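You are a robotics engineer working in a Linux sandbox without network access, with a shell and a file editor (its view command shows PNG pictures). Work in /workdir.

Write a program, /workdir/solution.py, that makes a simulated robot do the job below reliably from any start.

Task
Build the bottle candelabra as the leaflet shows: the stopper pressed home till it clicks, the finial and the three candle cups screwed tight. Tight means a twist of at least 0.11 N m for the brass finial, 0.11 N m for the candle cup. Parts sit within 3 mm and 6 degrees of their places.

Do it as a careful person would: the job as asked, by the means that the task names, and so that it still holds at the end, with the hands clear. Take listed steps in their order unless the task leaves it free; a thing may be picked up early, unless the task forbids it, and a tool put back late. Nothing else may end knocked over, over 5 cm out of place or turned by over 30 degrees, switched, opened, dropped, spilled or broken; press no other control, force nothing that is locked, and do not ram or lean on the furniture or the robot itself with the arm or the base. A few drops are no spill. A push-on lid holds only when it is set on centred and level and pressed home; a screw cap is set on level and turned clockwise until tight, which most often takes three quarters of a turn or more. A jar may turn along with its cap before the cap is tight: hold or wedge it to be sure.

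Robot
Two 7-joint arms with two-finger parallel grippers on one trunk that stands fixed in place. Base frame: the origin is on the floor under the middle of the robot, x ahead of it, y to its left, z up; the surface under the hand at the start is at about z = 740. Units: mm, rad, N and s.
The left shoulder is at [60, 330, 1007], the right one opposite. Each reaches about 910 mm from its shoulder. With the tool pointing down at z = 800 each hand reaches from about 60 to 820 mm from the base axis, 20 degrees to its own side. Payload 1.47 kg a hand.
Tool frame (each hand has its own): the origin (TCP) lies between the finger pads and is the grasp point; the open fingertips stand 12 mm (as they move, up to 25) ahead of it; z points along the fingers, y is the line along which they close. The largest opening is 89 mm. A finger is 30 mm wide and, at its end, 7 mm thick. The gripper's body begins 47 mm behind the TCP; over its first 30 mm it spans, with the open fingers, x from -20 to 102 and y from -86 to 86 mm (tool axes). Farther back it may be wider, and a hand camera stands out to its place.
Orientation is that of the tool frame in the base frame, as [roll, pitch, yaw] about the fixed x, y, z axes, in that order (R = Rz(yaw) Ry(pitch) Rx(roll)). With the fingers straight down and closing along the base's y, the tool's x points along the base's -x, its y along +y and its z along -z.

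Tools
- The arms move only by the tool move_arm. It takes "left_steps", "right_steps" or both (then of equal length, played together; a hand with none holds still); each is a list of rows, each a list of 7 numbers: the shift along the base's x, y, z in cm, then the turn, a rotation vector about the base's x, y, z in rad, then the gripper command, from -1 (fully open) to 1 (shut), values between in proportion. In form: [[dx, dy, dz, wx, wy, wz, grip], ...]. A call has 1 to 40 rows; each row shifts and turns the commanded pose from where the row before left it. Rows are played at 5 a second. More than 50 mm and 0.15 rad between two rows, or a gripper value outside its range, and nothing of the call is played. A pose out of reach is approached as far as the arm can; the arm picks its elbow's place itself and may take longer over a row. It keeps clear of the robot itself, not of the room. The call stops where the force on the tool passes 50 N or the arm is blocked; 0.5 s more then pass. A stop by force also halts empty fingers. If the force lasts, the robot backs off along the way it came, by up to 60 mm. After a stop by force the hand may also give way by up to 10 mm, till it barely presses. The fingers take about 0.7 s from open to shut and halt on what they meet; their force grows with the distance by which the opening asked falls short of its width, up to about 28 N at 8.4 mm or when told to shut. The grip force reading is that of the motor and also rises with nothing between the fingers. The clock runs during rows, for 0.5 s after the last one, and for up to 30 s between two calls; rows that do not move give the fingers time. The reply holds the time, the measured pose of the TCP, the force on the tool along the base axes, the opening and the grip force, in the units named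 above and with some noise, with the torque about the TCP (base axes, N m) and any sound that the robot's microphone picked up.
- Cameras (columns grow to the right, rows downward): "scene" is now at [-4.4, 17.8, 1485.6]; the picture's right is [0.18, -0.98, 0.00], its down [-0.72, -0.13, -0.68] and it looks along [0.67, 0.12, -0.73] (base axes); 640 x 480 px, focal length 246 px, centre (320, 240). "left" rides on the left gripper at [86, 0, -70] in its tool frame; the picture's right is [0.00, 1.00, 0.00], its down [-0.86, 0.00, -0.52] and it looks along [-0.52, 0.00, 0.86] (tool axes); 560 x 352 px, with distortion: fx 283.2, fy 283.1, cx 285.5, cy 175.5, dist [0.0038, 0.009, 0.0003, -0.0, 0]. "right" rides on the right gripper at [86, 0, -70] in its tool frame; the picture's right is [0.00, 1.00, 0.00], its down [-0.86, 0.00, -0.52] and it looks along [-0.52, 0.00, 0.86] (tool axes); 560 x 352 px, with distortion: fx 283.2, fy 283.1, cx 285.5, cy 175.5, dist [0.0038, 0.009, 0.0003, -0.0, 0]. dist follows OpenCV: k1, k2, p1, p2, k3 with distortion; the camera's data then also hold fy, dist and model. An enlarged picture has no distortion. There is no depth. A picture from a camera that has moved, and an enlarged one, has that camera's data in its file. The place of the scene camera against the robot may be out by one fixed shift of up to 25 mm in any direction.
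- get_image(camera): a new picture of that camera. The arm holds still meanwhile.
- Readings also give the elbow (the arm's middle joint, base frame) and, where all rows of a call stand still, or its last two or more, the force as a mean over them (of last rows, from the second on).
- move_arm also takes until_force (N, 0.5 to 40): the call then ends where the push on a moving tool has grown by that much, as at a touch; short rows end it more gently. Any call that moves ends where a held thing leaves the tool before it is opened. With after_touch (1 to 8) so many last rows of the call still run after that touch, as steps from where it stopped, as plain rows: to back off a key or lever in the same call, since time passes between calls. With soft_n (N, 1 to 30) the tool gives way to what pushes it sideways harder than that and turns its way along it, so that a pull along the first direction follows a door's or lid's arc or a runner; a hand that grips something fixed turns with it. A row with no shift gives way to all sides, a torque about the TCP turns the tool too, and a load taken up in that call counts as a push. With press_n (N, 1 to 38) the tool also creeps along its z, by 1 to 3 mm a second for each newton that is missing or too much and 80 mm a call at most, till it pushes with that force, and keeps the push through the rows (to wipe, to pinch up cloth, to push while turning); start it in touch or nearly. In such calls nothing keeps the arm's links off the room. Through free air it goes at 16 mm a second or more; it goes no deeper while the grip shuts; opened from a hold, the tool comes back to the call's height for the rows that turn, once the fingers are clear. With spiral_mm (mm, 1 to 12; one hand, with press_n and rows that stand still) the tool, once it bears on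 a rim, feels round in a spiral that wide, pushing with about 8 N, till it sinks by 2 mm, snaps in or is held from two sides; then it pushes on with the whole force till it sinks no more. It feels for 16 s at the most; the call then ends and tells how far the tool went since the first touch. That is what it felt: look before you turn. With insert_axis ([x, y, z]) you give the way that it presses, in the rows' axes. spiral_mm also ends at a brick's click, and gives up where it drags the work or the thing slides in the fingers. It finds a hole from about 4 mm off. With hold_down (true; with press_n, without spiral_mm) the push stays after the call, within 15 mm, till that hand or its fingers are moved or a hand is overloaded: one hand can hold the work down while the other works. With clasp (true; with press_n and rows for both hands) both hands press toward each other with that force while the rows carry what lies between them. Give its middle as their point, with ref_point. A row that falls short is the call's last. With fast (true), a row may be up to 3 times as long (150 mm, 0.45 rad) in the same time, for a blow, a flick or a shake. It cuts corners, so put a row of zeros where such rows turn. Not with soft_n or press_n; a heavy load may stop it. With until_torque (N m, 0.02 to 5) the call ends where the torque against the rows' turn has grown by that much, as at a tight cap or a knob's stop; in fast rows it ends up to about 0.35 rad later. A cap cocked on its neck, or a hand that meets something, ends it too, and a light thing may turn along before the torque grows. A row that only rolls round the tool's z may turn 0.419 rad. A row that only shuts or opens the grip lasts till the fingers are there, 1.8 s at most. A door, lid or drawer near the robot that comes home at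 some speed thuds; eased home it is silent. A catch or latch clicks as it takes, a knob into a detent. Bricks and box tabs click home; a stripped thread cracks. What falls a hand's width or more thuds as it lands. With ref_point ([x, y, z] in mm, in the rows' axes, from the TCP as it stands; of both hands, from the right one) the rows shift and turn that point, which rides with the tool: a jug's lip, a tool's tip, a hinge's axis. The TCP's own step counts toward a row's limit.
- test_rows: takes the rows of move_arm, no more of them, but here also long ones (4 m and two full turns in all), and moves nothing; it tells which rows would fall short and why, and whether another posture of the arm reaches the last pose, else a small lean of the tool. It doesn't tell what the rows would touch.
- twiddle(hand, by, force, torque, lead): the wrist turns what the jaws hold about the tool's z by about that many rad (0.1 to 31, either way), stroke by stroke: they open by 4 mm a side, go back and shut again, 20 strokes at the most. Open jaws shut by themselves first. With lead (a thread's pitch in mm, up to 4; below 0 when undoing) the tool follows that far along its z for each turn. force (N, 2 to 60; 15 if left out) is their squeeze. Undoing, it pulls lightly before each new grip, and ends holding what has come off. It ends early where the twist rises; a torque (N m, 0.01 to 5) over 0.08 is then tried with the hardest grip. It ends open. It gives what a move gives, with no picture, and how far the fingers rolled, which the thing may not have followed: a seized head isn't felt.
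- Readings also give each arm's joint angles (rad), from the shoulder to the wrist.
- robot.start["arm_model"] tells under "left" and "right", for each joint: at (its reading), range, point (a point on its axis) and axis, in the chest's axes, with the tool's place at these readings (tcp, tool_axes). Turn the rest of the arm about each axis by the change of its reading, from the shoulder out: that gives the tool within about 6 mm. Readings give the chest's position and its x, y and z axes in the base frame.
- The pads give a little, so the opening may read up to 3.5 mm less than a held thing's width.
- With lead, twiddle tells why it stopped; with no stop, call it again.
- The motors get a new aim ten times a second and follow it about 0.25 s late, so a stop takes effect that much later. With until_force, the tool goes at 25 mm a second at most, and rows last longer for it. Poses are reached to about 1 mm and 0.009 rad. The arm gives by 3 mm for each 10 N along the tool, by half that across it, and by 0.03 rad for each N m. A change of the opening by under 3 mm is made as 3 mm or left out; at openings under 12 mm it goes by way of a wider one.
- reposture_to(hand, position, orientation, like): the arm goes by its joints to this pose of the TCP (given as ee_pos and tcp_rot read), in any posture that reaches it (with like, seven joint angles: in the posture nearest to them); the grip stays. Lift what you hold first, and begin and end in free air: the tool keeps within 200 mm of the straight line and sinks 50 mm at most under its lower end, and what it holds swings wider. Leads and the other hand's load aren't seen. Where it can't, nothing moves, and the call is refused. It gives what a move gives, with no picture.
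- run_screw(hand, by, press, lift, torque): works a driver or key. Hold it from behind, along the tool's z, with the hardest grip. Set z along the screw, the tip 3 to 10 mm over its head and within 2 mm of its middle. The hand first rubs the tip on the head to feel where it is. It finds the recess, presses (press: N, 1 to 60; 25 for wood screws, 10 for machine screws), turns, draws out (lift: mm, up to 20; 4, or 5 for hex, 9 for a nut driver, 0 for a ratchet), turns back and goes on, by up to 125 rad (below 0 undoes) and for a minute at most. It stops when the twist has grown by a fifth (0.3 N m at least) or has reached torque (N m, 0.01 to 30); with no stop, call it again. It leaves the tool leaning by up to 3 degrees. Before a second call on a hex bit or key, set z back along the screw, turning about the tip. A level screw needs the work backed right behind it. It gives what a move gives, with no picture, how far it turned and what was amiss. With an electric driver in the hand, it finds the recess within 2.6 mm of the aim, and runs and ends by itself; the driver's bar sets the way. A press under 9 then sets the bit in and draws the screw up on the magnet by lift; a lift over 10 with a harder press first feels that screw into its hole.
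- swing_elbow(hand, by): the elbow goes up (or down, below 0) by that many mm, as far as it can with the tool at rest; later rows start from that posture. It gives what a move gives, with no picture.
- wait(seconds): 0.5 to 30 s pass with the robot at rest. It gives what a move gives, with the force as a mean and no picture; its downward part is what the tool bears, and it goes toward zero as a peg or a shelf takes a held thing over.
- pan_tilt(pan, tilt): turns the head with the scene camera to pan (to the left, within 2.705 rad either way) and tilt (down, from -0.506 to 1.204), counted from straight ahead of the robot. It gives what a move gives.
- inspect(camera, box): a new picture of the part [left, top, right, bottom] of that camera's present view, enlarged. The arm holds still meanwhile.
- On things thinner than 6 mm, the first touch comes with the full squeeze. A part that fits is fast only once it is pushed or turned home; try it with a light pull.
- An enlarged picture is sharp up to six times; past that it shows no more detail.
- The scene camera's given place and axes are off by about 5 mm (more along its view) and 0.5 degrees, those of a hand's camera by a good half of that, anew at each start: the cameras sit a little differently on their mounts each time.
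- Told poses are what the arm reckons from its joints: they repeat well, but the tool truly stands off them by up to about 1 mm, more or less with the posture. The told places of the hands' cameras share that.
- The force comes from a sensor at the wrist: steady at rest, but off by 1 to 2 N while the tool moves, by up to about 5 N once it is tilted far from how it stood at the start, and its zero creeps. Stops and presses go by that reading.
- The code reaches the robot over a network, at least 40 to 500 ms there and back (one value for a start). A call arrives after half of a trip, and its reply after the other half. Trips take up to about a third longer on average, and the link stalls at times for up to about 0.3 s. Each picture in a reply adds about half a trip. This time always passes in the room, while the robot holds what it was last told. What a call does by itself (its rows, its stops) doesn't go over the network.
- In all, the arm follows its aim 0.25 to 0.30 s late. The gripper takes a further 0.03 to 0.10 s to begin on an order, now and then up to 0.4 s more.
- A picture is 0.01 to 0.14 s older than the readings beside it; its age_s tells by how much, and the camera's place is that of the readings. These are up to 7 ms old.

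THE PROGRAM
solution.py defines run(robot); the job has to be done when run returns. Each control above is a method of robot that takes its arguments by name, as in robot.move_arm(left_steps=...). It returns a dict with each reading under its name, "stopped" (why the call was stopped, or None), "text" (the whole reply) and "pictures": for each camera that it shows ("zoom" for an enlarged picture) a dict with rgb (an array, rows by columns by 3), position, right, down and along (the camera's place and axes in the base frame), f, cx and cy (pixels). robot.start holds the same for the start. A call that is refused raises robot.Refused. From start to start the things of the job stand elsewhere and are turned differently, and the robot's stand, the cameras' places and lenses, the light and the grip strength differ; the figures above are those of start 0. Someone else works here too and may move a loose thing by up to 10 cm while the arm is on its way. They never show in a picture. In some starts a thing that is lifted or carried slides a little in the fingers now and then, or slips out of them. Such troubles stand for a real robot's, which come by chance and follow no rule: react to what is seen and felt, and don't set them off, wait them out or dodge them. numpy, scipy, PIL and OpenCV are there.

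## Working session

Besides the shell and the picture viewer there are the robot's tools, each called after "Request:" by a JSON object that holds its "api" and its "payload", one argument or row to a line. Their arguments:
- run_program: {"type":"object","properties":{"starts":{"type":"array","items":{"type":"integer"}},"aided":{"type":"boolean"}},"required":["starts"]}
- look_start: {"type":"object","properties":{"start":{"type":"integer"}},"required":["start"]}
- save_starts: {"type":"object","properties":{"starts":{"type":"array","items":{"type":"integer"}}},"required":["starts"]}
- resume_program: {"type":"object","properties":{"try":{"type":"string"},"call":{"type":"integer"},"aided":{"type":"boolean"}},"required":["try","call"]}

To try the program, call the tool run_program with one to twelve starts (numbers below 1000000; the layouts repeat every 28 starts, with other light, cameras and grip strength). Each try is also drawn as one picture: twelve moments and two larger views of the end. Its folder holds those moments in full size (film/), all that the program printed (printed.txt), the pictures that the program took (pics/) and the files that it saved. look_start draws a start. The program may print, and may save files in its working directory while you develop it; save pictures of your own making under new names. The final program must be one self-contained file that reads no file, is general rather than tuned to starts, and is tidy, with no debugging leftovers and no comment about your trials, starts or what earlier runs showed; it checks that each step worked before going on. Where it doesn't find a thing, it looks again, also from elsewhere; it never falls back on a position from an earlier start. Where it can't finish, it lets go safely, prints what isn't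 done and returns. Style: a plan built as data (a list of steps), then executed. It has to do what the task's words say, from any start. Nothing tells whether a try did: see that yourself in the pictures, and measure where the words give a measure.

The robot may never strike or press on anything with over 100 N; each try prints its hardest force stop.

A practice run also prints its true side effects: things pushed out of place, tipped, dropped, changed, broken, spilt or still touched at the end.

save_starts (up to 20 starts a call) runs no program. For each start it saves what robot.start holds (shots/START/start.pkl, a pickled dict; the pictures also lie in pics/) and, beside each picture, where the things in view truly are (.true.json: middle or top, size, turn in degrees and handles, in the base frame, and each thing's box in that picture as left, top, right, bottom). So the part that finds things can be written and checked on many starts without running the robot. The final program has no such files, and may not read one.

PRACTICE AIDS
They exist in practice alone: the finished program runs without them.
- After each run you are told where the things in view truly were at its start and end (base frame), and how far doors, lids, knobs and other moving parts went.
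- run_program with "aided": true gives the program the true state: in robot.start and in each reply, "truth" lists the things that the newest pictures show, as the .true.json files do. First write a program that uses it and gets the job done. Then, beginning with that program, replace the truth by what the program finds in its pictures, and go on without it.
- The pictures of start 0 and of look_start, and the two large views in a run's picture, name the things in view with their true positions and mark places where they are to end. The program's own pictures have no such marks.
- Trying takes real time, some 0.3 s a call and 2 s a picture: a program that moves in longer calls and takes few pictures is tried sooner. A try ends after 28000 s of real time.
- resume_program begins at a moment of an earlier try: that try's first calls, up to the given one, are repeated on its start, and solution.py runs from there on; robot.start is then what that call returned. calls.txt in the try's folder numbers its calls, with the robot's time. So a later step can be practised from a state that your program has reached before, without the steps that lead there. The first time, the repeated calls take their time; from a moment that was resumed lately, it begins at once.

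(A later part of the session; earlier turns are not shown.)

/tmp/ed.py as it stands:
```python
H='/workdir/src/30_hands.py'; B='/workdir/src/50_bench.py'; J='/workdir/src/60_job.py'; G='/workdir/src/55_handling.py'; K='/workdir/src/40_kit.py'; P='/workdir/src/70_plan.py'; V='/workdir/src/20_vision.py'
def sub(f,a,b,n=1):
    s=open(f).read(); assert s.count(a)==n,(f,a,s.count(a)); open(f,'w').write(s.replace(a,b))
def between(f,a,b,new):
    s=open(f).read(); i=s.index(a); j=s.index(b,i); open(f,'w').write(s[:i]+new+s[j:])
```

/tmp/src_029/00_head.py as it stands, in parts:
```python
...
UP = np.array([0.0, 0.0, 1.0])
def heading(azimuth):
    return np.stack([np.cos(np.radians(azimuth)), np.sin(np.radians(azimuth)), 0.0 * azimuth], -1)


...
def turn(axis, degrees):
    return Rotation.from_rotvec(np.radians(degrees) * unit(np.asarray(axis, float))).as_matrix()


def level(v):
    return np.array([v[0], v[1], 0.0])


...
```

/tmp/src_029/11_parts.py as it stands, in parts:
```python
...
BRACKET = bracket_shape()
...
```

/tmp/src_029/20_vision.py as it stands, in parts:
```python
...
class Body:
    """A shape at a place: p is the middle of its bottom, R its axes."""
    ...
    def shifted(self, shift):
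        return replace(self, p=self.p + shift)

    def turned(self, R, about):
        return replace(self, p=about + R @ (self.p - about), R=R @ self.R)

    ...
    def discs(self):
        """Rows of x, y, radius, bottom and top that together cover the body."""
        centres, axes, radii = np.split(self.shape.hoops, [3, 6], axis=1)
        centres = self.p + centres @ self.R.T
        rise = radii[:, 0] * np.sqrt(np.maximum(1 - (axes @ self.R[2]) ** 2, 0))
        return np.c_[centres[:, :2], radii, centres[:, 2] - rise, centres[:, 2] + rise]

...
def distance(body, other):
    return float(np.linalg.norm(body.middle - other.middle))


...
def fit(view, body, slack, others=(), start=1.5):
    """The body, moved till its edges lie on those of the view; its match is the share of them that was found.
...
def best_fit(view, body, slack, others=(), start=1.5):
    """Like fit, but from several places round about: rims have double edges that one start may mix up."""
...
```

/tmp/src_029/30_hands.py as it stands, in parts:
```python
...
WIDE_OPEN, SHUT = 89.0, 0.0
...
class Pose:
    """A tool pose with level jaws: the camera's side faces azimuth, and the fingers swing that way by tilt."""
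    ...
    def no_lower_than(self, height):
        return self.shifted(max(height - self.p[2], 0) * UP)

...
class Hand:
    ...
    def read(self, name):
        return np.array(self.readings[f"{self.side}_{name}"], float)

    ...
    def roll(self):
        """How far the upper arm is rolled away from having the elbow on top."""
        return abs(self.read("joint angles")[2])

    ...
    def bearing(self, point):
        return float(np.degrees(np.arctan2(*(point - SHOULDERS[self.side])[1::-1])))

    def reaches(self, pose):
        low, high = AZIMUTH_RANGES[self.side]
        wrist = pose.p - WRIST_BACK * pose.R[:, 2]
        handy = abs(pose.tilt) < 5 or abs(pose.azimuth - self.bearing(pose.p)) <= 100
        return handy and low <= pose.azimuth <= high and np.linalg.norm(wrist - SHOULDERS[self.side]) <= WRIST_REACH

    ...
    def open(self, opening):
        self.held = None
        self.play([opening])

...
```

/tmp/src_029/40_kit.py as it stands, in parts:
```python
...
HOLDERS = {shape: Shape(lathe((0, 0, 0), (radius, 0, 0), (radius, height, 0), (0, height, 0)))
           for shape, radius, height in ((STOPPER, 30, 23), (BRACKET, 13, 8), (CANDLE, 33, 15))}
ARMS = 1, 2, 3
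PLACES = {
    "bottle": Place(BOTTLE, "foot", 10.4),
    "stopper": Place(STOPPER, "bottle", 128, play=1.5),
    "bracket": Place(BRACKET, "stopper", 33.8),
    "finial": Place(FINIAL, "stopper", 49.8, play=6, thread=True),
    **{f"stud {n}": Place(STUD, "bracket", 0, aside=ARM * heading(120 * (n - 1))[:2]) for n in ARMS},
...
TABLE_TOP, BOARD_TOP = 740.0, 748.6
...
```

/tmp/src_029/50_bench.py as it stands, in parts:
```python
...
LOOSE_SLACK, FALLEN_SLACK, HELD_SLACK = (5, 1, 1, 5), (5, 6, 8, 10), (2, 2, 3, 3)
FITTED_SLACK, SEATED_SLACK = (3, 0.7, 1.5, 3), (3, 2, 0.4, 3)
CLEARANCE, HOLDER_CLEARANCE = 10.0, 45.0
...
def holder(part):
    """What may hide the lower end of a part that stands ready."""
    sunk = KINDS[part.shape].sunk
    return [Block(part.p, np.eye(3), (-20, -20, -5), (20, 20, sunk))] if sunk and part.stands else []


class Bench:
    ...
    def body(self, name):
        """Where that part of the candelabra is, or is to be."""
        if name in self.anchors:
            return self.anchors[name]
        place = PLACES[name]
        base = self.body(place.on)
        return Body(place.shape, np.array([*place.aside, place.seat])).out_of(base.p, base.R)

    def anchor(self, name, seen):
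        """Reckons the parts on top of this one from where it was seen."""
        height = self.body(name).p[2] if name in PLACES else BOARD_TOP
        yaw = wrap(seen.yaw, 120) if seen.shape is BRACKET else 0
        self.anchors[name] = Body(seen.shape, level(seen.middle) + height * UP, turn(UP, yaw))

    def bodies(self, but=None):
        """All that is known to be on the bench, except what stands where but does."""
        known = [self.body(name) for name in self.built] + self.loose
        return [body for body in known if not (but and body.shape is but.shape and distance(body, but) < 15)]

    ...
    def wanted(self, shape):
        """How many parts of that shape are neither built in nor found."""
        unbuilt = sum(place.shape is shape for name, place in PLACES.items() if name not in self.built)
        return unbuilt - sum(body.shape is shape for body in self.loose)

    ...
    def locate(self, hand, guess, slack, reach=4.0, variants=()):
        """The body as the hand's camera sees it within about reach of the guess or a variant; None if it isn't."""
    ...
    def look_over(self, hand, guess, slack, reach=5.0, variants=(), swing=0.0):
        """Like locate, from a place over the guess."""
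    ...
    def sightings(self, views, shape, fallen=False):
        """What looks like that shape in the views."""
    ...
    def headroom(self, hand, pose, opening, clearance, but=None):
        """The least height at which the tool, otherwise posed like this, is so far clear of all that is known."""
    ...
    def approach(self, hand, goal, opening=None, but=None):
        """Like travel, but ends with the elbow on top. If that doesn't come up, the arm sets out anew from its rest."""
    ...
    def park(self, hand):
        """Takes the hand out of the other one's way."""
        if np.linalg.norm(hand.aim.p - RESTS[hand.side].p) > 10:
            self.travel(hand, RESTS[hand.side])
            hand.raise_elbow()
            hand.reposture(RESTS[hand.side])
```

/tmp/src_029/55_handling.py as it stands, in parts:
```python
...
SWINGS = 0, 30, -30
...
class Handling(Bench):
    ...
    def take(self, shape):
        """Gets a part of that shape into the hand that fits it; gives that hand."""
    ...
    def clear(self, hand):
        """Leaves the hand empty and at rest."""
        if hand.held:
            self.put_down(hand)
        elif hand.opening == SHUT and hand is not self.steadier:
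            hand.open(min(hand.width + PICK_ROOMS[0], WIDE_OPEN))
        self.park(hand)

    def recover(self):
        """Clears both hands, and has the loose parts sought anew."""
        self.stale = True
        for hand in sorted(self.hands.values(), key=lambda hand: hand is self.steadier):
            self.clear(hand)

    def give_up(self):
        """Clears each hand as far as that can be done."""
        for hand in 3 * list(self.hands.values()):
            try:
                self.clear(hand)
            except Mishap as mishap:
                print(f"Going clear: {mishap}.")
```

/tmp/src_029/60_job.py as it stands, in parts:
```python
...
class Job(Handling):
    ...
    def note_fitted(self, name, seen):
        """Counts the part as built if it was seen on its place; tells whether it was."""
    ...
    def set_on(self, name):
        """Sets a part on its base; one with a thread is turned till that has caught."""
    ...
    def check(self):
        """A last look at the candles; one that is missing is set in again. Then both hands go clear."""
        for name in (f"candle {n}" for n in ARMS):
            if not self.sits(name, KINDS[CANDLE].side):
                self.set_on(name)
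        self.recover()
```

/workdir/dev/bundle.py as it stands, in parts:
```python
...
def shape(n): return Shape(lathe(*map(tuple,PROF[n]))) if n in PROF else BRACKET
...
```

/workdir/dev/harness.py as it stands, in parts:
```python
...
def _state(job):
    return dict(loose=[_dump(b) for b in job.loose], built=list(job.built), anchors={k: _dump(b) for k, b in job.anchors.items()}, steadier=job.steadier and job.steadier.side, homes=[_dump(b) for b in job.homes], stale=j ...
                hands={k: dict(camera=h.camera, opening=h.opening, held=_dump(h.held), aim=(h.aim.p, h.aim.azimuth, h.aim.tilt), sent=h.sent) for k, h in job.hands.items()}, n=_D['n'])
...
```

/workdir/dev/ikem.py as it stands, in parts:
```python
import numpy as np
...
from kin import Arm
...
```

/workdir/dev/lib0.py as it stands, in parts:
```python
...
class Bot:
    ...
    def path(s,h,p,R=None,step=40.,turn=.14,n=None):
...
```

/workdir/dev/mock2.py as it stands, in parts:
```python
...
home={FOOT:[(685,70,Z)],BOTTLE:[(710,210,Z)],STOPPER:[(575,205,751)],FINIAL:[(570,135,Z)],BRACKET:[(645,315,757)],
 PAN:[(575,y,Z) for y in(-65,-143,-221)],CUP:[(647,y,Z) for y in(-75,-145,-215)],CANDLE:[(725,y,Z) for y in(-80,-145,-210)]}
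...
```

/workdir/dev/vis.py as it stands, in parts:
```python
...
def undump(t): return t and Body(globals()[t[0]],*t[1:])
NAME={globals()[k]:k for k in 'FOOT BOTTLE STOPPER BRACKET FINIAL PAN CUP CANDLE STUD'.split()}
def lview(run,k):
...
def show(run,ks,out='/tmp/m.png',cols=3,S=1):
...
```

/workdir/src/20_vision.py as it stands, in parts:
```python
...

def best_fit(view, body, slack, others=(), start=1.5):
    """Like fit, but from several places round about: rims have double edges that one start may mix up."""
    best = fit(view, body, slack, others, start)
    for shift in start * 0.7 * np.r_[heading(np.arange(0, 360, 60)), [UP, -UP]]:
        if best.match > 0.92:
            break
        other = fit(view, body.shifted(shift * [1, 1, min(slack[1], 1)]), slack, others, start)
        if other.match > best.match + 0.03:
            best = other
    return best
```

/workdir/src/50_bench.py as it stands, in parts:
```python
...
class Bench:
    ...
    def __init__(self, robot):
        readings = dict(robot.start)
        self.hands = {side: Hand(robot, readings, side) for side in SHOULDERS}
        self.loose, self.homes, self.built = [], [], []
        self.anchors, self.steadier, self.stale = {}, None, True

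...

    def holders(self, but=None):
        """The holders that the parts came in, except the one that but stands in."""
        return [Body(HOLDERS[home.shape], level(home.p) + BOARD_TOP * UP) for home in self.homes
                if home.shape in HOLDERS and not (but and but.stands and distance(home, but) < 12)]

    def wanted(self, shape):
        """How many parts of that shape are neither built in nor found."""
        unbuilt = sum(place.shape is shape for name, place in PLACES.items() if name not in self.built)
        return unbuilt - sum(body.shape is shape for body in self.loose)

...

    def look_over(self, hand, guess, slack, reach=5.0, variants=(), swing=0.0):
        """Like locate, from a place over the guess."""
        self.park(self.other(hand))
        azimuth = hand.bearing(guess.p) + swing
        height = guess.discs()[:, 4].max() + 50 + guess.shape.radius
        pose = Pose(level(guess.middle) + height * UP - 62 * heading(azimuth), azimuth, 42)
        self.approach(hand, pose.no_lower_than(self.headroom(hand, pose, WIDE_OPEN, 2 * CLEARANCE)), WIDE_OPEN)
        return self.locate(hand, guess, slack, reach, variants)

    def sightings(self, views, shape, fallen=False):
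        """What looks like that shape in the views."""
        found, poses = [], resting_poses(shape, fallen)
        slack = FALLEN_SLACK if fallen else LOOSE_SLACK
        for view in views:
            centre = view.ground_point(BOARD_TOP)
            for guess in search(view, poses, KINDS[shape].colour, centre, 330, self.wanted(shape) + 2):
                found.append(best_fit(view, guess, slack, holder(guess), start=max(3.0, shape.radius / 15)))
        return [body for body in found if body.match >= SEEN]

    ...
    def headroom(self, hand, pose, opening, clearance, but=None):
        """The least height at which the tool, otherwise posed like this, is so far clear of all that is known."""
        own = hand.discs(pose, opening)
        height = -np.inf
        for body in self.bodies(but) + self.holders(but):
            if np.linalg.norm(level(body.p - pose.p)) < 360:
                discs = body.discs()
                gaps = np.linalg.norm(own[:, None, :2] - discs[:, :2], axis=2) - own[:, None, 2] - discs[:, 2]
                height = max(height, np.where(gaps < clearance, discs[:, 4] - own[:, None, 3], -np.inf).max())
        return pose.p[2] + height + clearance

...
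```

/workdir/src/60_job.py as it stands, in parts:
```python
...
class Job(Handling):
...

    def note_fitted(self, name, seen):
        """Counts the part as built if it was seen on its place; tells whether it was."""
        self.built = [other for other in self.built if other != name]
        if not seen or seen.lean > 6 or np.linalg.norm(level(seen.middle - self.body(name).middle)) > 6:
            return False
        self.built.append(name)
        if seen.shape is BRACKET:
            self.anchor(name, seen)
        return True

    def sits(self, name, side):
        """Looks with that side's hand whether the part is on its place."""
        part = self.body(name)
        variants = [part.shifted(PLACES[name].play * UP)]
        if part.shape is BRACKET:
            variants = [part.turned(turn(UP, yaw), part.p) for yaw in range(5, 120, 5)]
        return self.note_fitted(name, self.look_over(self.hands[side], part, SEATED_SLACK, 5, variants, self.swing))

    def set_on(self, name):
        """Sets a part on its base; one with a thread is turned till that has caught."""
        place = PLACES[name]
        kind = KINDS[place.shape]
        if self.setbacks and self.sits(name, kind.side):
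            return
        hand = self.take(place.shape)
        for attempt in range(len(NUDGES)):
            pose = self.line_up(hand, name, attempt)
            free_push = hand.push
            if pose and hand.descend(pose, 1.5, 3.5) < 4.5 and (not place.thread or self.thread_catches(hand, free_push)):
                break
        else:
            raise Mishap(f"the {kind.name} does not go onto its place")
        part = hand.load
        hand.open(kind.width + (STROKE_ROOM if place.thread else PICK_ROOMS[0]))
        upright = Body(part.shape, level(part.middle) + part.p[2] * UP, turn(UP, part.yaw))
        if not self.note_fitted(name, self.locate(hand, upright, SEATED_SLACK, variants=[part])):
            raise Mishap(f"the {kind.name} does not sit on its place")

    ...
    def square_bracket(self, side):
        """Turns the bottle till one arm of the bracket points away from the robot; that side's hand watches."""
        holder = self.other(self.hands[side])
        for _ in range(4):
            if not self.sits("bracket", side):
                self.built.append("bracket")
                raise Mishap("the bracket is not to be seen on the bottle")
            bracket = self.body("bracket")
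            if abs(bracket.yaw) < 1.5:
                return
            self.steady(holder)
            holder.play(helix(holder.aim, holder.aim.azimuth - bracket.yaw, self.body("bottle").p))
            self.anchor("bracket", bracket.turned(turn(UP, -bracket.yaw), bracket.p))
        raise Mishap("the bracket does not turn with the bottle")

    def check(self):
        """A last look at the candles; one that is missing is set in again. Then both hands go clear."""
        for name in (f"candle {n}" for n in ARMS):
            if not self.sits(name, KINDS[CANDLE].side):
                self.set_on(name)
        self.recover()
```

```bash
cd /workdir && python3 -c "
import sys; sys.path.insert(0,'dev')
from vis import *
show('029_start8',[67,68,72,79,80,86,88,101,103],cols=3,S=.8)
"; awk '/^== 20/,0' runs/029_start8/log.txt | sed 's/ || E=.*//' | grep -E "MISHAP|SURVEY|^      |L[0-9]+ |out of reach|REFUSED" | cut -c1-170 | sed -n '14,75p'
```

```text
   L79 set_on CANDLE m=0.80 p=[656.5 134.8 963.9] d=[0.8 0.9 -0.2] lean=0.8 yaw=52.5 tool=[-37.7 0.2 52.3] | true [655 135] z[964 1034] yaw 52.0 tilt 0
   MISHAP the candle does not sit on its place
   L80 look_over CANDLE m=0.26 FAIL p=[647.0 130.0 964.9] d=[-2.7 -0.1 0.3] lean=0.1 yaw=-1.1 tool=[-45.9 -1.8 142.2] | true [642 159] z[955 1028] yaw 53.0 tilt 7
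   L81 look_over CANDLE m=0.41 FAIL p=[710.7 -515.5 752.7] d=[41.4 -65.9 -3.9] lean=86.4 yaw=110.3 tool=[17.4 28.9 112.4] | true [725 -210] z[749 819] yaw 0.0 tilt 0
   L82 look_over CANDLE m=0.01 FAIL p=[558.0 -464.1 748.7] d=[-1.2 -0.1 0.0] lean=2.3 yaw=-0.1 tool=[-46.2 -0.3 142.7] | true [725 -210] z[749 819] yaw 0.0 tilt 0
   SURVEY (S20) cpu 72
      CANDLE m=0.97 p=[722.1 -211.8 748.4] lean=0 yaw=0 | true [725 -210] z[749 819] yaw 0.0 tilt 0
   L83 pick_up CANDLE m=0.95 p=[725.0 -211.7 748.9] d=[2.8 0.2 0.5] lean=0.4 yaw=0.0 tool=[-70.9 2.2 88.6] | true [725 -210] z[749 819] yaw 0.0 tilt 0
   L84 pick_up CANDLE m=0.99 p=[725.4 -211.6 749.1] d=[0.4 0.1 0.2] lean=0.1 yaw=0.0 tool=[-38.4 -0.2 51.2] | true [725 -210] z[749 819] yaw 0.0 tilt 0
   L85 line_up CANDLE m=0.93 p=[623.8 110.1 995.2] d=[0.0 -0.4 -1.0] lean=0.4 yaw=-2.2 tool=[-39.1 0.2 51.4] | true [623 111] z[996 1066] yaw -2.0 tilt 0
   L86 line_up CUP m=0.49 FAIL p=[652.6 132.1 951.1] d=[2.8 2.0 0.1] lean=0.7 yaw=-1.1 tool=[-41.5 0.9 108.4] | true [652 133] z[951 984] yaw 56.0 tilt 0
   L87 line_up CANDLE m=0.93 p=[636.7 100.5 995.8] d=[-0.3 0.3 -0.7] lean=0.9 yaw=-2.2 tool=[-38.8 -0.6 51.3] | true [636 101] z[996 1066] yaw -2.0 tilt 0
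   L88 line_up CUP m=0.53 FAIL p=[652.7 131.1 951.0] d=[3.0 1.0 0.0] lean=0.9 yaw=-1.0 tool=[-45.1 -14.5 105.8] | true [652 133] z[951 984] yaw 56.0 tilt 0
   L89 line_up CANDLE m=0.91 p=[617.1 125.7 995.3] d=[-0.2 -0.3 -1.4] lean=0.5 yaw=-2.2 tool=[-39.5 -0.1 51.5] | true [617 126] z[996 1066] yaw -2.0 tilt 0
   L90 line_up CUP m=0.41 FAIL p=[652.5 132.4 951.1] d=[2.8 2.3 0.1] lean=0.8 yaw=-1.0 tool=[-45.1 16.8 105.7] | true [652 133] z[951 984] yaw 56.0 tilt 0
   L91 line_up CANDLE m=0.96 p=[624.3 110.0 995.4] d=[0.0 -0.4 -1.1] lean=0.3 yaw=-2.2 tool=[-39.2 0.2 51.5] | true [624 111] z[996 1066] yaw -2.0 tilt 0
   L92 line_up CUP m=0.48 FAIL p=[652.6 132.1 951.1] d=[2.8 2.0 0.1] lean=0.6 yaw=-1.0 tool=[-41.9 0.4 108.5] | true [652 133] z[951 984] yaw 56.0 tilt 0
   L93 line_up CANDLE m=0.83 p=[635.9 102.5 996.3] d=[-1.6 2.1 -0.7] lean=2.5 yaw=-2.2 tool=[-38.7 -2.8 51.4] | true [637 101] z[997 1067] yaw -2.0 tilt 0
   L94 line_up CUP m=0.50 FAIL p=[652.8 131.2 951.0] d=[3.0 1.1 0.0] lean=1.0 yaw=-1.0 tool=[-45.7 -15.0 105.8] | true [652 133] z[951 984] yaw 56.0 tilt 0
   L95 line_up CANDLE m=0.94 p=[618.1 124.1 995.0] d=[-0.3 -0.3 -1.6] lean=0.4 yaw=-2.2 tool=[-39.6 -0.1 51.7] | true [617 126] z[996 1066] yaw -2.0 tilt 0
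   L96 line_up CUP m=0.41 FAIL p=[653.0 131.6 951.1] d=[3.2 1.5 0.1] lean=1.3 yaw=-1.0 tool=[-45.0 15.7 105.9] | true [652 133] z[951 984] yaw 56.0 tilt 0
   L97 line_up CANDLE m=0.97 p=[623.8 110.5 995.9] d=[0.1 -0.5 -1.2] lean=0.4 yaw=-2.2 tool=[-39.2 0.3 51.5] | true [624 111] z[997 1067] yaw -2.0 tilt 0
   L98 line_up CUP m=0.59 p=[652.2 132.4 951.1] d=[2.4 2.3 0.1] lean=0.6 yaw=-1.0 tool=[-42.4 0.7 108.8] | true [652 133] z[951 984] yaw 56.0 tilt 0
   L99 line_up CANDLE m=0.96 p=[637.8 100.0 996.5] d=[-0.0 0.2 0.2] lean=0.4 yaw=-2.6 tool=[-39.0 0.1 51.4] | true [638 101] z[997 1067] yaw -3.0 tilt 0
   L100 line_up CUP m=0.29 FAIL p=[655.8 137.3 951.0] d=[6.0 7.2 0.0] lean=0.4 yaw=-1.0 tool=[-41.6 -18.3 110.1] | true [658 136] z[951 984] yaw 50.0 tilt 0
   MISHAP the candle does not go onto its place
   L101 look_over CANDLE m=0.31 FAIL p=[647.9 132.1 961.3] d=[-1.8 2.0 -3.3] lean=0.1 yaw=-1.0 tool=[-48.9 -1.8 143.9] | true [658 136] z[964 1034] yaw 45.0 tilt 0
   L102 look_over CANDLE m=0.96 p=[559.8 -240.9 748.1] d=[1.4 -0.8 -0.2] lean=0.2 yaw=0.0 tool=[-45.0 -0.2 143.6] | true [560 -240] z[749 819] yaw -30.0 tilt 0
   L103 look_over CANDLE m=0.46 FAIL p=[759.7 -84.8 745.3] d=[13.3 -1.1 -6.8] lean=83.9 yaw=92.0 tool=[-142.0 40.4 247.4] | true [756 59] z[964 1034] yaw -49.0 tilt 0
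   L104 look_over CANDLE m=0.06 FAIL p=[722.9 138.3 767.4] d=[-4.6 -80.4 12.3] lean=91.8 yaw=-92.8 tool=[-122.6 41.7 235.6] | true [657 125] z[967 1040] yaw 44.0 tilt 6
   L105 look_over CANDLE m=0.27 FAIL p=[713.1 -513.7 747.6] d=[46.7 -69.8 -7.4] lean=82.0 yaw=117.4 tool=[18.8 32.7 119.5] | true [560 -240] z[749 819] yaw -30.0 tilt 0
   L106 look_over CANDLE m=0.52 FAIL p=[759.7 -27.5 747.7] d=[3.3 75.6 -9.1] lean=93.3 yaw=74.2 tool=[-105.2 -33.0 244.1] | true [560 -240] z[749 819] yaw -30.0 tilt 0
   SURVEY (S32) cpu 82
      CANDLE m=0.96 p=[559.8 -240.9 748.6] lean=0 yaw=0 | true [560 -240] z[749 819] yaw -30.0 tilt 0
   L107 pick_up CANDLE m=0.98 p=[560.0 -240.7 748.0] d=[0.2 0.2 -0.6] lean=0.2 yaw=0.0 tool=[-72.2 0.5 88.3] | true [560 -240] z[749 819] yaw -30.0 tilt 0
   L108 pick_up CANDLE m=0.96 p=[560.4 -240.9 748.1] d=[0.3 -0.2 0.1] lean=0.1 yaw=0.0 tool=[-38.3 0.5 51.1] | true [560 -240] z[749 819] yaw -30.0 tilt 0
   L109 line_up CANDLE m=0.89 p=[624.1 110.0 996.4] d=[-0.4 -0.1 0.0] lean=0.5 yaw=58.0 tool=[-38.3 0.3 50.8] | true [624 111] z[997 1067] yaw 27.0 tilt 0
   L110 line_up CUP m=0.15 FAIL p=[648.9 129.7 951.1] d=[-0.9 -0.4 0.1] lean=0.9 yaw=-1.1 tool=[-44.7 0.0 105.7] | true [658 136] z[951 984] yaw 51.0 tilt 0
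   L111 line_up CANDLE m=0.89 p=[637.5 100.2 997.3] d=[-0.3 -0.1 0.4] lean=0.8 yaw=58.0 tool=[-38.0 0.3 50.5] | true [637 102] z[997 1068] yaw 27.0 tilt 0
   L112 line_up CUP m=0.19 FAIL p=[649.6 130.0 951.1] d=[-0.2 -0.1 0.1] lean=0.5 yaw=-1.0 tool=[-47.6 -16.0 103.6] | true [658 136] z[951 984] yaw 51.0 tilt 0
   L113 line_up CANDLE m=0.93 p=[617.9 125.2 996.5] d=[-0.5 -0.1 -0.1] lean=0.7 yaw=58.0 tool=[-38.5 0.2 50.9] | true [617 127] z[997 1067] yaw 27.0 tilt 0
   L114 line_up CUP m=0.20 FAIL p=[648.2 124.8 951.0] d=[-1.6 -5.3 0.0] lean=0.7 yaw=-1.5 tool=[-50.7 19.0 100.7] | true [658 136] z[951 984] yaw 51.0 tilt 0
   L115 line_up CANDLE m=0.92 p=[624.4 109.8 996.5] d=[-0.3 -0.2 0.0] lean=0.8 yaw=58.0 tool=[-38.3 0.4 50.8] | true [624 111] z[997 1067] yaw 27.0 tilt 0
   L116 line_up CUP m=0.21 FAIL p=[651.2 124.2 950.9] d=[1.5 -5.9 -0.1] lean=0.4 yaw=-1.1 tool=[-45.8 5.4 104.8] | true [658 136] z[951 984] yaw 51.0 tilt 0
   L117 line_up CANDLE m=0.89 p=[637.9 100.2 997.2] d=[-0.4 0.1 0.4] lean=0.7 yaw=58.1 tool=[-38.0 0.1 50.5] | true [638 101] z[997 1067] yaw 27.0 tilt 0
   L118 line_up CUP m=0.20 FAIL p=[643.0 130.8 951.0] d=[-6.7 0.7 0.0] lean=0.2 yaw=-1.0 tool=[-51.3 -21.0 100.2] | true [658 136] z[951 984] yaw 51.0 tilt 0
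   L119 line_up CANDLE m=0.96 p=[618.3 125.5 996.1] d=[-0.5 -0.1 -0.1] lean=0.8 yaw=58.1 tool=[-38.5 0.1 50.8] | true [618 127] z[997 1067] yaw 27.0 tilt 0
   L120 line_up CUP m=0.18 FAIL p=[648.5 130.6 951.0] d=[-1.3 0.5 0.0] lean=0.4 yaw=-1.0 tool=[-47.9 14.6 102.5] | true [658 136] z[951 984] yaw 51.0 tilt 0
   L121 line_up CANDLE m=0.95 p=[623.8 109.9 997.0] d=[-0.3 -0.2 0.0] lean=0.8 yaw=58.0 tool=[-38.3 0.4 50.8] | true [623 112] z[998 1068] yaw 27.0 tilt 0
   L122 line_up CUP m=0.28 FAIL p=[659.7 132.7 951.1] d=[10.0 2.6 0.1] lean=0.3 yaw=-1.0 tool=[-36.8 4.2 113.2] | true [658 136] z[951 984] yaw 51.0 tilt 0
   L123 line_up CANDLE m=0.96 p=[637.5 100.4 996.5] d=[-0.3 -0.1 0.0] lean=0.7 yaw=58.1 tool=[-38.3 0.3 50.8] | true [637 102] z[997 1067] yaw 27.0 tilt 0
   L124 line_up CUP m=0.25 FAIL p=[659.5 132.3 951.0] d=[9.7 2.2 0.0] lean=1.0 yaw=-1.0 tool=[-40.5 -11.4 109.3] | true [658 136] z[951 984] yaw 51.0 tilt 0
   MISHAP the candle does not go onto its place
   L125 look_over CANDLE m=0.29 FAIL p=[649.7 127.1 965.6] d=[-0.0 -3.0 1.0] lean=0.1 yaw=-1.0 tool=[-46.7 2.6 141.5] | true [658 136] z[964 1034] yaw 45.0 tilt 0
   L126 look_over CANDLE m=0.97 p=[559.1 -239.9 747.8] d=[0.9 -0.4 1.4] lean=0.2 yaw=-0.0 tool=[-42.6 -0.1 142.1] | true [559 -239] z[749 819] yaw 0.0 tilt 0
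   L127 look_over CANDLE m=0.06 FAIL p=[723.9 138.8 770.7] d=[-2.6 -80.2 15.3] lean=92.5 yaw=-90.4 tool=[-120.8 42.7 232.8] | true [657 125] z[967 1039] yaw 45.0 tilt 5
   MISHAP the right hand did not get there: out of reach
   L128 look_over CANDLE m=0.24 FAIL p=[652.1 127.0 968.5] d=[2.4 -3.1 3.9] lean=0.1 yaw=-1.1 tool=[-43.9 2.2 138.2] | true [657 136] z[964 1034] yaw 46.0 tilt 0
   L129 look_over CANDLE m=0.97 p=[559.0 -240.0 748.1] d=[0.5 -0.3 -0.2] lean=0.2 yaw=0.0 tool=[-44.6 1.2 142.8] | true [559 -239] z[749 819] yaw 0.0 tilt 0
   L130 look_over CANDLE m=0.44 FAIL p=[759.5 -81.2 749.2] d=[10.5 0.5 -8.5] lean=85.9 yaw=89.8 tool=[-139.7 40.0 244.6] | true [756 61] z[964 1034] yaw -47.0 tilt 0
   L131 look_over CANDLE m=0.19 FAIL p=[706.1 -501.7 750.4] d=[44.7 -65.1 -6.5] lean=76.6 yaw=119.5 tool=[18.1 29.4 116.6] | true [559 -239] z[749 819] yaw 0.0 tilt 0
   SURVEY (S52) cpu 67
```

View /tmp/m.png

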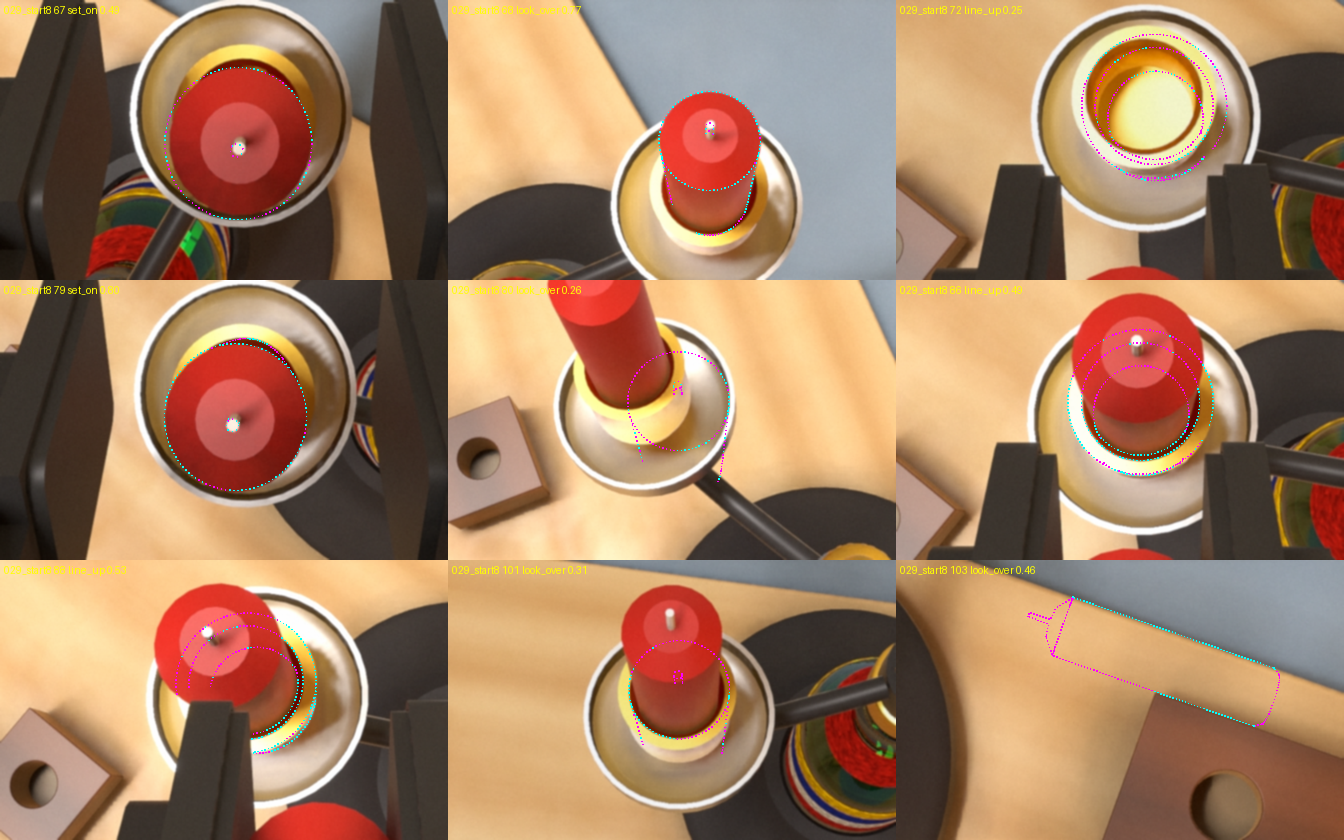

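```bash
cd /workdir && grep -B4 -A1 "out of reach" runs/029_start8/log.txt | cut -c1-260 | head -14; for s in 2 5 6 8; do echo == $s; grep "^==" runs/029_start$s/log.txt | sed -E 's/== ([0-9]+).*t ([0-9]+)\)/\1:\2/' | tr '\n' ' '; echo; grep -c swing_elbow runs/029_start$s/log.txt; grep -o "E=\[[-0-9 ]*\]" runs/029_start$s/log.txt | tr -d 'E=[]' | sort -k2 -n | head -1; done; grep -h swing_elbow runs/029_start2/log.txt | cut -c1-200
```

```text
#759 [1776] look_round r1 p=[679.8 -400.1 960.5] e=[0.1 0.2 0.0] az=-0.3/-0 t=25.1 F=[3.7 0.6 0.2] T=[-0.10 0.47 -0.05] w=88.8   || E=[182 -347 1278] q=[-0.16 0.25 0.04 1.91 0.08 0.55 -0.18]
#760 [1778] reposture_to right p=[620.5 -240.1 1030.0] E=[88 -340 1303] q=[0.75 -0.11 -0.53 2.29 0.98 0.16 -1.15] None
#763 [1781] reposture_to right p=[679.7 -400.7 959.6] E=[183 -348 1278] q=[-0.16 0.25 0.04 1.91 0.08 0.56 -0.18] None
#764 [1814] travel r15 p=[902.7 -126.3 850.8] e=[-47.6 -56.4 22.9] az=26.4/18 t=42.2 F=[4.8 0.2 0.6] T=[-0.06 0.53 0.19] w=88.8   || E=[352 -270 1005] q=[0.18 1.40 0.12 0.45 0.15 0.59 -0.39]
   MISHAP the right hand did not get there: out of reach
#765 [1818] travel r12 p=[679.5 -399.9 960.8] e=[-0.5 0.1 0.8] az=-0.1/0 t=24.9 F=[3.9 0.6 0.5] T=[-0.10 0.51 -0.03] w=88.8   || E=[182 -343 1278] q=[-0.10 0.25 -0.03 1.91 0.11 0.56 -0.20]
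--
#961 [2312] look_round r1 p=[680.2 -400.0 959.9] e=[0.0 0.1 0.2] az=0.1/0 t=25.1 F=[3.1 0.5 1.3] T=[-0.11 0.46 -0.03] w=88.8   || E=[182 -348 1278] q=[-0.16 0.25 0.04 1.91 0.08 0.55 -0.18]
#962 [2314] reposture_to right p=[620.0 -240.4 1030.4] E=[87 -341 1303] q=[0.74 -0.11 -0.53 2.29 0.99 0.16 -1.17] None
#965 [2317] reposture_to right p=[680.6 -400.4 959.8] E=[183 -348 1278] q=[-0.16 0.25 0.04 1.91 0.08 0.55 -0.18] None
#966 [2351] travel r17 p=[884.9 -84.0 847.7] e=[-65.3 -18.5 20.1] az=38.1/18 t=42.3 F=[3.5 0.9 1.9] T=[-0.25 0.48 0.14] w=88.8   || E=[350 -263 999] q=[0.17 1.43 0.34 0.41 0.05 0.66 -0.59]
   MISHAP the right hand did not get there: out of reach
#967 [2355] travel r12 p=[679.9 -400.2 959.7] e=[-0.1 -0.2 -0.3] az=0.1/0 t=25.1 F=[2.6 0.8 1.2] T=[-0.13 0.37 -0.04] w=88.8   || E=[182 -346 1278] q=[-0.14 0.25 0.02 1.91 0.08 0.55 -0.19]
== 2
0:0 1:9 2:57 3:93 4:121 5:139 6:168 7:215 8:352 9:366 10:401 11:429 12:458 13:503 14:643 15:702 16:832 17:887 18:1013 19:1023 20:1057 21:1091 22:1122 
9
84 -440 1283
== 5
0:0 1:10 2:57 3:90 4:121 5:139 6:169 7:216 8:355 9:369 10:406 11:433 12:461 13:509 14:650 15:710 16:845 17:901 18:1038 19:1104 20:1134 21:1165 22:1197 
11
82 -449 1279
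== 6
0:0 1:10 2:60 3:98 4:133 5:154 6:186 7:246 8:389 9:403 10:442 11:471 12:501 13:556 14:711 15:778 16:922 17:984 18:1121 19:1134 20:1174 21:1212 22:1242 
8
240 -416 1228
== 8
0:0 1:10 2:60 3:96 4:128 5:147 6:176 7:233 8:377 9:391 10:430 11:462 12:495 13:552 14:712 15:773 16:914 17:971 18:1111 19:1122 20:1169 
22
263 -462 1180
#20 [57] swing_elbow right p=[515.1 -234.6 831.9] E=[166 -336 1285] q=[-0.34 0.20 0.61 2.77 0.23 -0.54 -0.24] None
#159 [360] swing_elbow right p=[679.1 -400.8 960.7] E=[191 -291 1272] q=[0.56 0.33 -0.74 1.89 0.48 0.61 -0.45] None
#166 [380] swing_elbow right p=[572.5 -68.1 828.0] E=[242 -346 1242] q=[-0.29 0.52 0.76 2.37 0.16 -0.31 -0.64] None
#184 [410] swing_elbow right p=[571.3 -143.8 830.0] E=[154 -191 1253] q=[1.21 0.46 -0.81 2.48 -0.04 -0.35 0.53] None
#222 [465] swing_elbow right p=[644.4 -80.1 842.1] E=[239 -289 1241] q=[0.15 0.49 0.27 1.95 1.26 0.27 -1.76] None
#315 [657] swing_elbow right p=[641.7 -145.5 841.1] E=[192 -199 1239] q=[0.94 0.52 -0.60 2.24 0.10 -0.22 0.36] None
#412 [859] swing_elbow right p=[631.5 -26.6 1011.5] E=[196 -336 1272] q=[-0.32 0.34 0.79 1.85 0.47 0.55 -1.09] None
#510 [1066] swing_elbow right p=[720.4 -144.9 862.4] E=[245 -244 1224] q=[0.49 0.58 -0.22 1.77 -1.02 0.33 1.51] None
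#553 [1130] swing_elbow right p=[600.8 92.1 1101.3] E=[171 -282 1279] q=[0.19 0.26 0.53 1.70 -0.26 0.49 0.17] None
```

```bash
cd /workdir && for s in 2 5 6 8; do echo == $s; python3 - <<EOF
import re
L=open('runs/029_start$s/log.txt').read().split('\n')
cur=None;out=[]
for i,l in enumerate(L):
    if l.startswith('== '):
        if out: print(cur,' '.join(out))
        cur=l[3:22]; out=[]
    m=re.match(r'#\d+ \[\d+\] stroke (\w)(\d+) .*az=([-\d.]+)/.* T=\[([-\d. ]+)\] w=([\d.]+) (.*?)\|\|',l)
    if m: out.append((m[3],float(m[4].split()[2]),m[5],m[6].strip()[:6]))
    if len(out)>=3 and isinstance(out[-1],tuple) and isinstance(out[-3],tuple):
        a,b,c=out[-3:]; out[-3:]=[f"{float(a[0])-float(b[0]):.0f}:{b[1]-c[1]:.2f}{'*' if b[3] else ''}"]
EOF
done
```

```text
== 2
7 screw the finial  295:-0.01 295:0.00 295:-0.01 295:0.01 295:-0.01 295:-0.01 102:-0.04* 23:0.31
13 screw cup 1 tigh 80:0.04 80:-0.01 80:-0.01 80:0.02 80:-0.02 80:-0.02 80:-0.01 80:0.02 80:-0.02 80:0.02 80:-0.01 80:-0.02 80:0.00 80:-0.02 80:0.00 80:0.02 80:0.13 24:0.30
15 screw cup 2 tigh 110:-0.03 110:-0.01 110:0.03 110:0.01 110:-0.01 110:0.01 110:-0.04 110:-0.04 110:-0.02 110:0.02 110:0.03 110:0.01 39:-0.19* 23:0.34
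17 screw cup 3 tigh 110:-0.03 110:0.04 110:-0.02 110:-0.02 110:-0.01 110:-0.02 110:0.02 110:0.02 110:0.00 110:0.01 110:0.00 110:-0.01 24:-0.22* 24:0.18
== 5
7 screw the finial  295:-0.01 295:0.01 295:0.02 295:-0.02 295:0.00 295:0.02 102:-0.09* 23:0.29
13 screw cup 1 tigh 80:0.00 80:-0.01 80:-0.03 80:0.02 80:0.01 80:0.00 80:0.04 80:-0.01 80:-0.01 80:0.03 80:0.01 80:-0.01 80:-0.02 80:-0.02 80:0.01 80:0.01 80:0.16 23:0.23
15 screw cup 2 tigh 110:0.01 110:-0.01 110:0.02 110:-0.01 110:0.00 110:-0.02 110:0.00 110:-0.04 110:-0.02 110:-0.01 110:-0.01 110:-0.04 46:-0.22* 24:0.27
17 screw cup 3 tigh 110:0.01 110:0.04 110:-0.03 110:-0.04 110:0.05 110:-0.04 110:0.01 110:-0.01 110:0.01 110:0.00 110:-0.03 110:0.01 29:-0.26* 24:0.14 24:0.18
== 6
7 screw the finial  295:0.01 295:-0.01 295:-0.01 295:0.02 295:0.00 295:0.01 122:-0.17* 24:0.30
13 screw cup 1 tigh 80:0.02 80:-0.03 80:0.00 80:-0.03 80:0.02 80:-0.01 80:0.00 80:-0.04 80:0.02 80:0.00 80:-0.03 80:0.00 80:0.03 80:-0.02 80:0.04 80:0.00 80:0.12 24:0.28
15 screw cup 2 tigh 110:0.07 110:0.05 110:0.03 110:-0.01 110:0.03 110:-0.01 110:-0.01 110:0.01 110:-0.04 110:-0.02 110:0.00 110:0.02 43:-0.28* 23:0.34
17 screw cup 3 tigh 110:-0.04 110:0.03 110:0.02 110:0.03 110:0.00 110:0.05 110:-0.06 110:0.03 110:0.00 110:0.02 110:0.02 110:0.02 33:-0.18* 24:0.16
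== 8
7 screw the finial  295:0.01 295:-0.01 295:0.01 295:-0.02 295:-0.02 295:-0.01 101:-0.07* 23:0.33
13 screw cup 1 tigh 80:0.04 80:-0.01 80:0.03 80:-0.03 80:-0.04 80:0.00 80:0.00 80:-0.03 80:0.00 80:0.01 80:0.03 80:0.01 80:0.01 80:-0.02 80:0.05 80:0.01 80:0.12 23:0.25
15 screw cup 2 tigh 110:0.03 110:0.00 110:0.03 110:0.01 110:-0.02 110:-0.05 110:-0.04 110:0.04 110:-0.02 110:0.04 110:0.00 110:0.02 22:-0.09* 23:0.36
17 screw cup 3 tigh 110:0.03 110:-0.01 110:0.00 110:0.01 110:-0.04 110:0.00 110:-0.01 110:-0.02 110:0.00 110:0.00 110:0.00 110:0.04 22:-0.15* 24:0.32
```

```bash
cd /workdir && cat > /tmp/t1.py <<'EOF'
import sys; sys.path.insert(0,'/workdir/dev')
from vis import *
import re
def narrow_fit(view, body, slack, others=(), start=1.5):
    best = best_fit(view, body, slack, others, start)
    if best.match<=0.92:
        o=fit(view, body, slack, others, start/3)
        if o.match>best.match+.03: return best,o
    return best,None
runs=sys.argv[1:]
for run in runs:
    ks=sorted(int(os.path.basename(f)[:-4]) for f in glob.glob(f'/workdir/runs/{run}/L/[0-9]*.pkl'))
    n=0
    for k in ks:
        d,v=lview(run,k)
        if d['fit'][3]>.92 or k>100: continue
        g=undump(d['guess']); others=[undump(o) for o in d['others']]
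        if d['slack']==LOOSE_SLACK: others+=holder(g)
        b,o=narrow_fit(v,g,d['slack'],others,d['reach']); n+=1
        if o: print(run,k,d['who'],NAME[g.shape],f'{b.match:.2f}->{o.match:.2f}',b.p-g.p,o.p-g.p,f'{b.lean:.1f} {o.lean:.1f}')
    print(run,n)
EOF
python3 /tmp/t1.py 029_start8 029_start2 028_start1 028_start7 > /tmp/a.txt & python3 /tmp/t1.py 029_start5 029_start6 028_start9 028_start10 > /tmp/b.txt; wait; cat /tmp/a.txt /tmp/b.txt
```

```text
029_start8 67 set_on CANDLE 0.41->0.92 [-0.04  0.46  5.58] [-0.15 -0.15 -0.41] 0.0 0.0
029_start8 79 set_on CANDLE 0.80->0.88 [ 0.8   0.92 -0.18] [-0.35  0.4  -0.36] 0.8 0.3
029_start8 93 line_up CANDLE 0.83->0.90 [-1.64  2.11 -0.74] [-0.02 -0.24 -0.7 ] 2.5 0.3
029_start8 48
029_start2 62 look_over BRACKET 0.80->0.84 [ 1.14 -1.16 -0.34] [ 0.72 -0.99 -0.44] 0.0 0.1
029_start2 40
028_start1 72 line_up CANDLE 0.87->0.91 [ 0.43  0.72 -0.29] [ 0.04  0.78 -0.3 ] 0.2 0.5
028_start1 84 set_on CANDLE 0.83->0.92 [ 2.22  2.52 -0.96] [ 0.18 -0.16 -1.51] 3.4 0.5
028_start1 85 look_over CANDLE 0.72->0.93 [-4.54 -1.29  2.93] [-1.2  -0.52  1.4 ] 3.0 0.4
028_start1 86 look_over CANDLE 0.75->0.92 [-3.99 -2.09  2.78] [-0.54 -0.65  1.13] 3.0 0.3
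028_start1 35
028_start7 81 look_over CANDLE 0.81->0.95 [-3.71 -1.7   0.38] [-0.97 -1.06 -0.08] 2.8 0.5
028_start7 82 look_over CANDLE 0.77->0.93 [-3.59 -1.02  0.39] [-0.89  0.15 -0.09] 2.7 0.3
028_start7 83 look_over CANDLE 0.69->0.93 [-4.38 -1.44  2.65] [-0.69 -0.51  0.52] 2.8 0.0
028_start7 42
029_start5 59 line_up STUD 0.70->0.75 [ 0.45  0.21 -2.25] [-0.02 -0.04  0.17] 2.3 1.7
029_start5 41
029_start6 39
028_start9 81 set_on CANDLE 0.81->0.88 [ 2.87  2.1  -0.68] [ 0.74  0.3  -1.06] 2.7 0.3
028_start9 36
028_start10 68 set_on CANDLE 0.48->0.94 [3.4  1.37 2.03] [ 0.21 -0.23 -0.79] 3.1 0.3
028_start10 69 look_over CANDLE 0.77->0.95 [-2.87 -3.31  0.36] [-0.44 -0.69 -0.36] 3.4 0.4
028_start10 81 look_over CANDLE 0.79->0.94 [-4.16 -1.33  2.36] [-0.75  0.23  0.18] 3.2 0.4
028_start10 36
```

```bash
cd /workdir && cat > /tmp/e3.py <<'EOF'
exec(open('/tmp/ed.py').read())
between(V,"def best_fit(","        if other.match > best.match + 0.03:",'''def best_fit(view, body, slack, others=(), start=1.5):
    """Like fit, but also more narrowly and from places round about: rims have double edges that a fit may mix up."""
    best = fit(view, body, slack, others, start)
    shifts = start * 0.7 * np.r_[heading(np.arange(0, 360, 60)), [UP, -UP]] * [1, 1, min(slack[1], 1)]
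    for guess, reach in [(body, start / 3)] + [(body.shifted(shift), start) for shift in shifts]:
        if best.match > 0.92:
            break
        other = fit(view, guess, slack, others, reach)
''')
between(B,"    def holders(self, but=None):","    def wanted(",'''    def obstacles(self, hand, but):
        """Like bodies, with the parts' holders. An empty hand also shuns each place that a part may have got to."""
        holders = [Body(HOLDERS[home.shape], level(home.p) + BOARD_TOP * UP) for home in self.homes
                   if home.shape in HOLDERS and not (but and but.stands and distance(home, but) < 12)]
        unsure = [self.body(name) for name in self.begun if name not in self.built and not hand.held]
        return self.bodies(but) + holders + unsure

''')
sub(B,"for body in self.bodies(but) + self.holders(but):","for body in self.obstacles(hand, but):")
sub(B,"self.loose, self.homes, self.built = [], [], []","self.loose, self.homes, self.begun, self.built = [], [], [], []")
between(B,"    def look_over(","    def sightings(",'''    def look_over(self, hand, guess, slack, reach=5.0, variants=(), swing=0.0):
        """Like locate, from a place over the guess."""
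        self.park(self.other(hand))
        azimuth = hand.bearing(guess.p) + swing
        height = guess.discs()[:, 4].max() + 50 + guess.shape.radius
        pose = Pose(level(guess.middle) + height * UP - 62 * heading(azimuth), azimuth, 42)
        pose = pose.no_lower_than(self.headroom(hand, pose, WIDE_OPEN, 2 * CLEARANCE))
        if not hand.reaches(pose):
            return None
        self.approach(hand, pose, WIDE_OPEN)
        return self.locate(hand, guess, slack, reach, variants)

''')
between(J,"    def note_fitted(","    def set_on(",'''    def note_fitted(self, name, seen):
        """Counts the part as built if it was seen on its place; tells whether it was."""
        if not seen or seen.lean > 6 or np.linalg.norm(level(seen.middle - self.body(name).middle)) > 6:
            return False
        if name not in self.built:
            self.built.append(name)
        if seen.shape is BRACKET:
            self.anchor(name, seen)
        return True

    def sits(self, name, side):
        """Looks with that side's hand whether the part is on its place; if it doesn't seem so, once more from aside."""
        part = self.body(name)
        variants = [part.shifted(PLACES[name].play * UP)]
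        if part.shape is BRACKET:
            variants = [part.turned(turn(UP, yaw), part.p) for yaw in range(5, 120, 5)]
        looks = (self.look_over(self.hands[side], part, SEATED_SLACK, 5, variants, swing) for swing in np.roll(SWINGS, -self.setbacks)[:2])
        return any(self.note_fitted(name, seen) for seen in looks)

    def recover(self):
        """After a setback the bottle may have turned in its foot, so the bracket is seen anew too."""
        super().recover()
        if "bracket" in self.built:
            self.sits("bracket", "right")

''')
sub(J,"""        if self.setbacks and self.sits(name, kind.side):
            return
        hand = self.take(place.shape)
""","""        if name in self.begun and self.sits(name, kind.side):
            return
        self.built = [other for other in self.built if other != name]
        hand = self.take(place.shape)
        self.begun.add(name)
""")
sub(B,"self.loose, self.homes, self.begun, self.built = [], [], [], []","self.loose, self.homes, self.begun, self.built = [], [], set(), []")
sub(J,"""                self.built.append("bracket")
""","")
s=open(J).read(); i=s.index("    def check(self):")
open(J,'w').write(s[:i]+'''    def check(self):
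        """A last look at each candle; one that is missing is set in again. Then both hands go clear."""
        for n in ARMS:
            self.set_on(f"candle {n}")
        self.clear_hands()
''')
between(G,"    def recover(self):","    def give_up(",'''    def clear_hands(self):
        for hand in sorted(self.hands.values(), key=lambda hand: hand is self.steadier):
            self.clear(hand)

''')
sub(J,'''        """After a setback the bottle may have turned in its foot, so the bracket is seen anew too."""
        super().recover()
''','''        """Clears the hands after a setback. The loose parts and the bracket's turn then have to be seen anew."""
        self.stale = True
        self.clear_hands()
''')
EOF
python3 /tmp/e3.py && sed -i 's/stale=job.stale,/stale=job.stale, begun=set(job.begun),/; s/job.stale = st\[.stale.\];/job.stale = st["stale"]; job.begun = st.get("begun", set(st["built"]) - {"foot"});/' dev/harness.py && grep -n "_sits" dev/mock2.py
```

```text
105:_sits=Job.sits
106:Job.sits=lambda s,name,side:(was:=name in s.built,_sits(s,name,side),was or s.built.remove(name))[0] 
```

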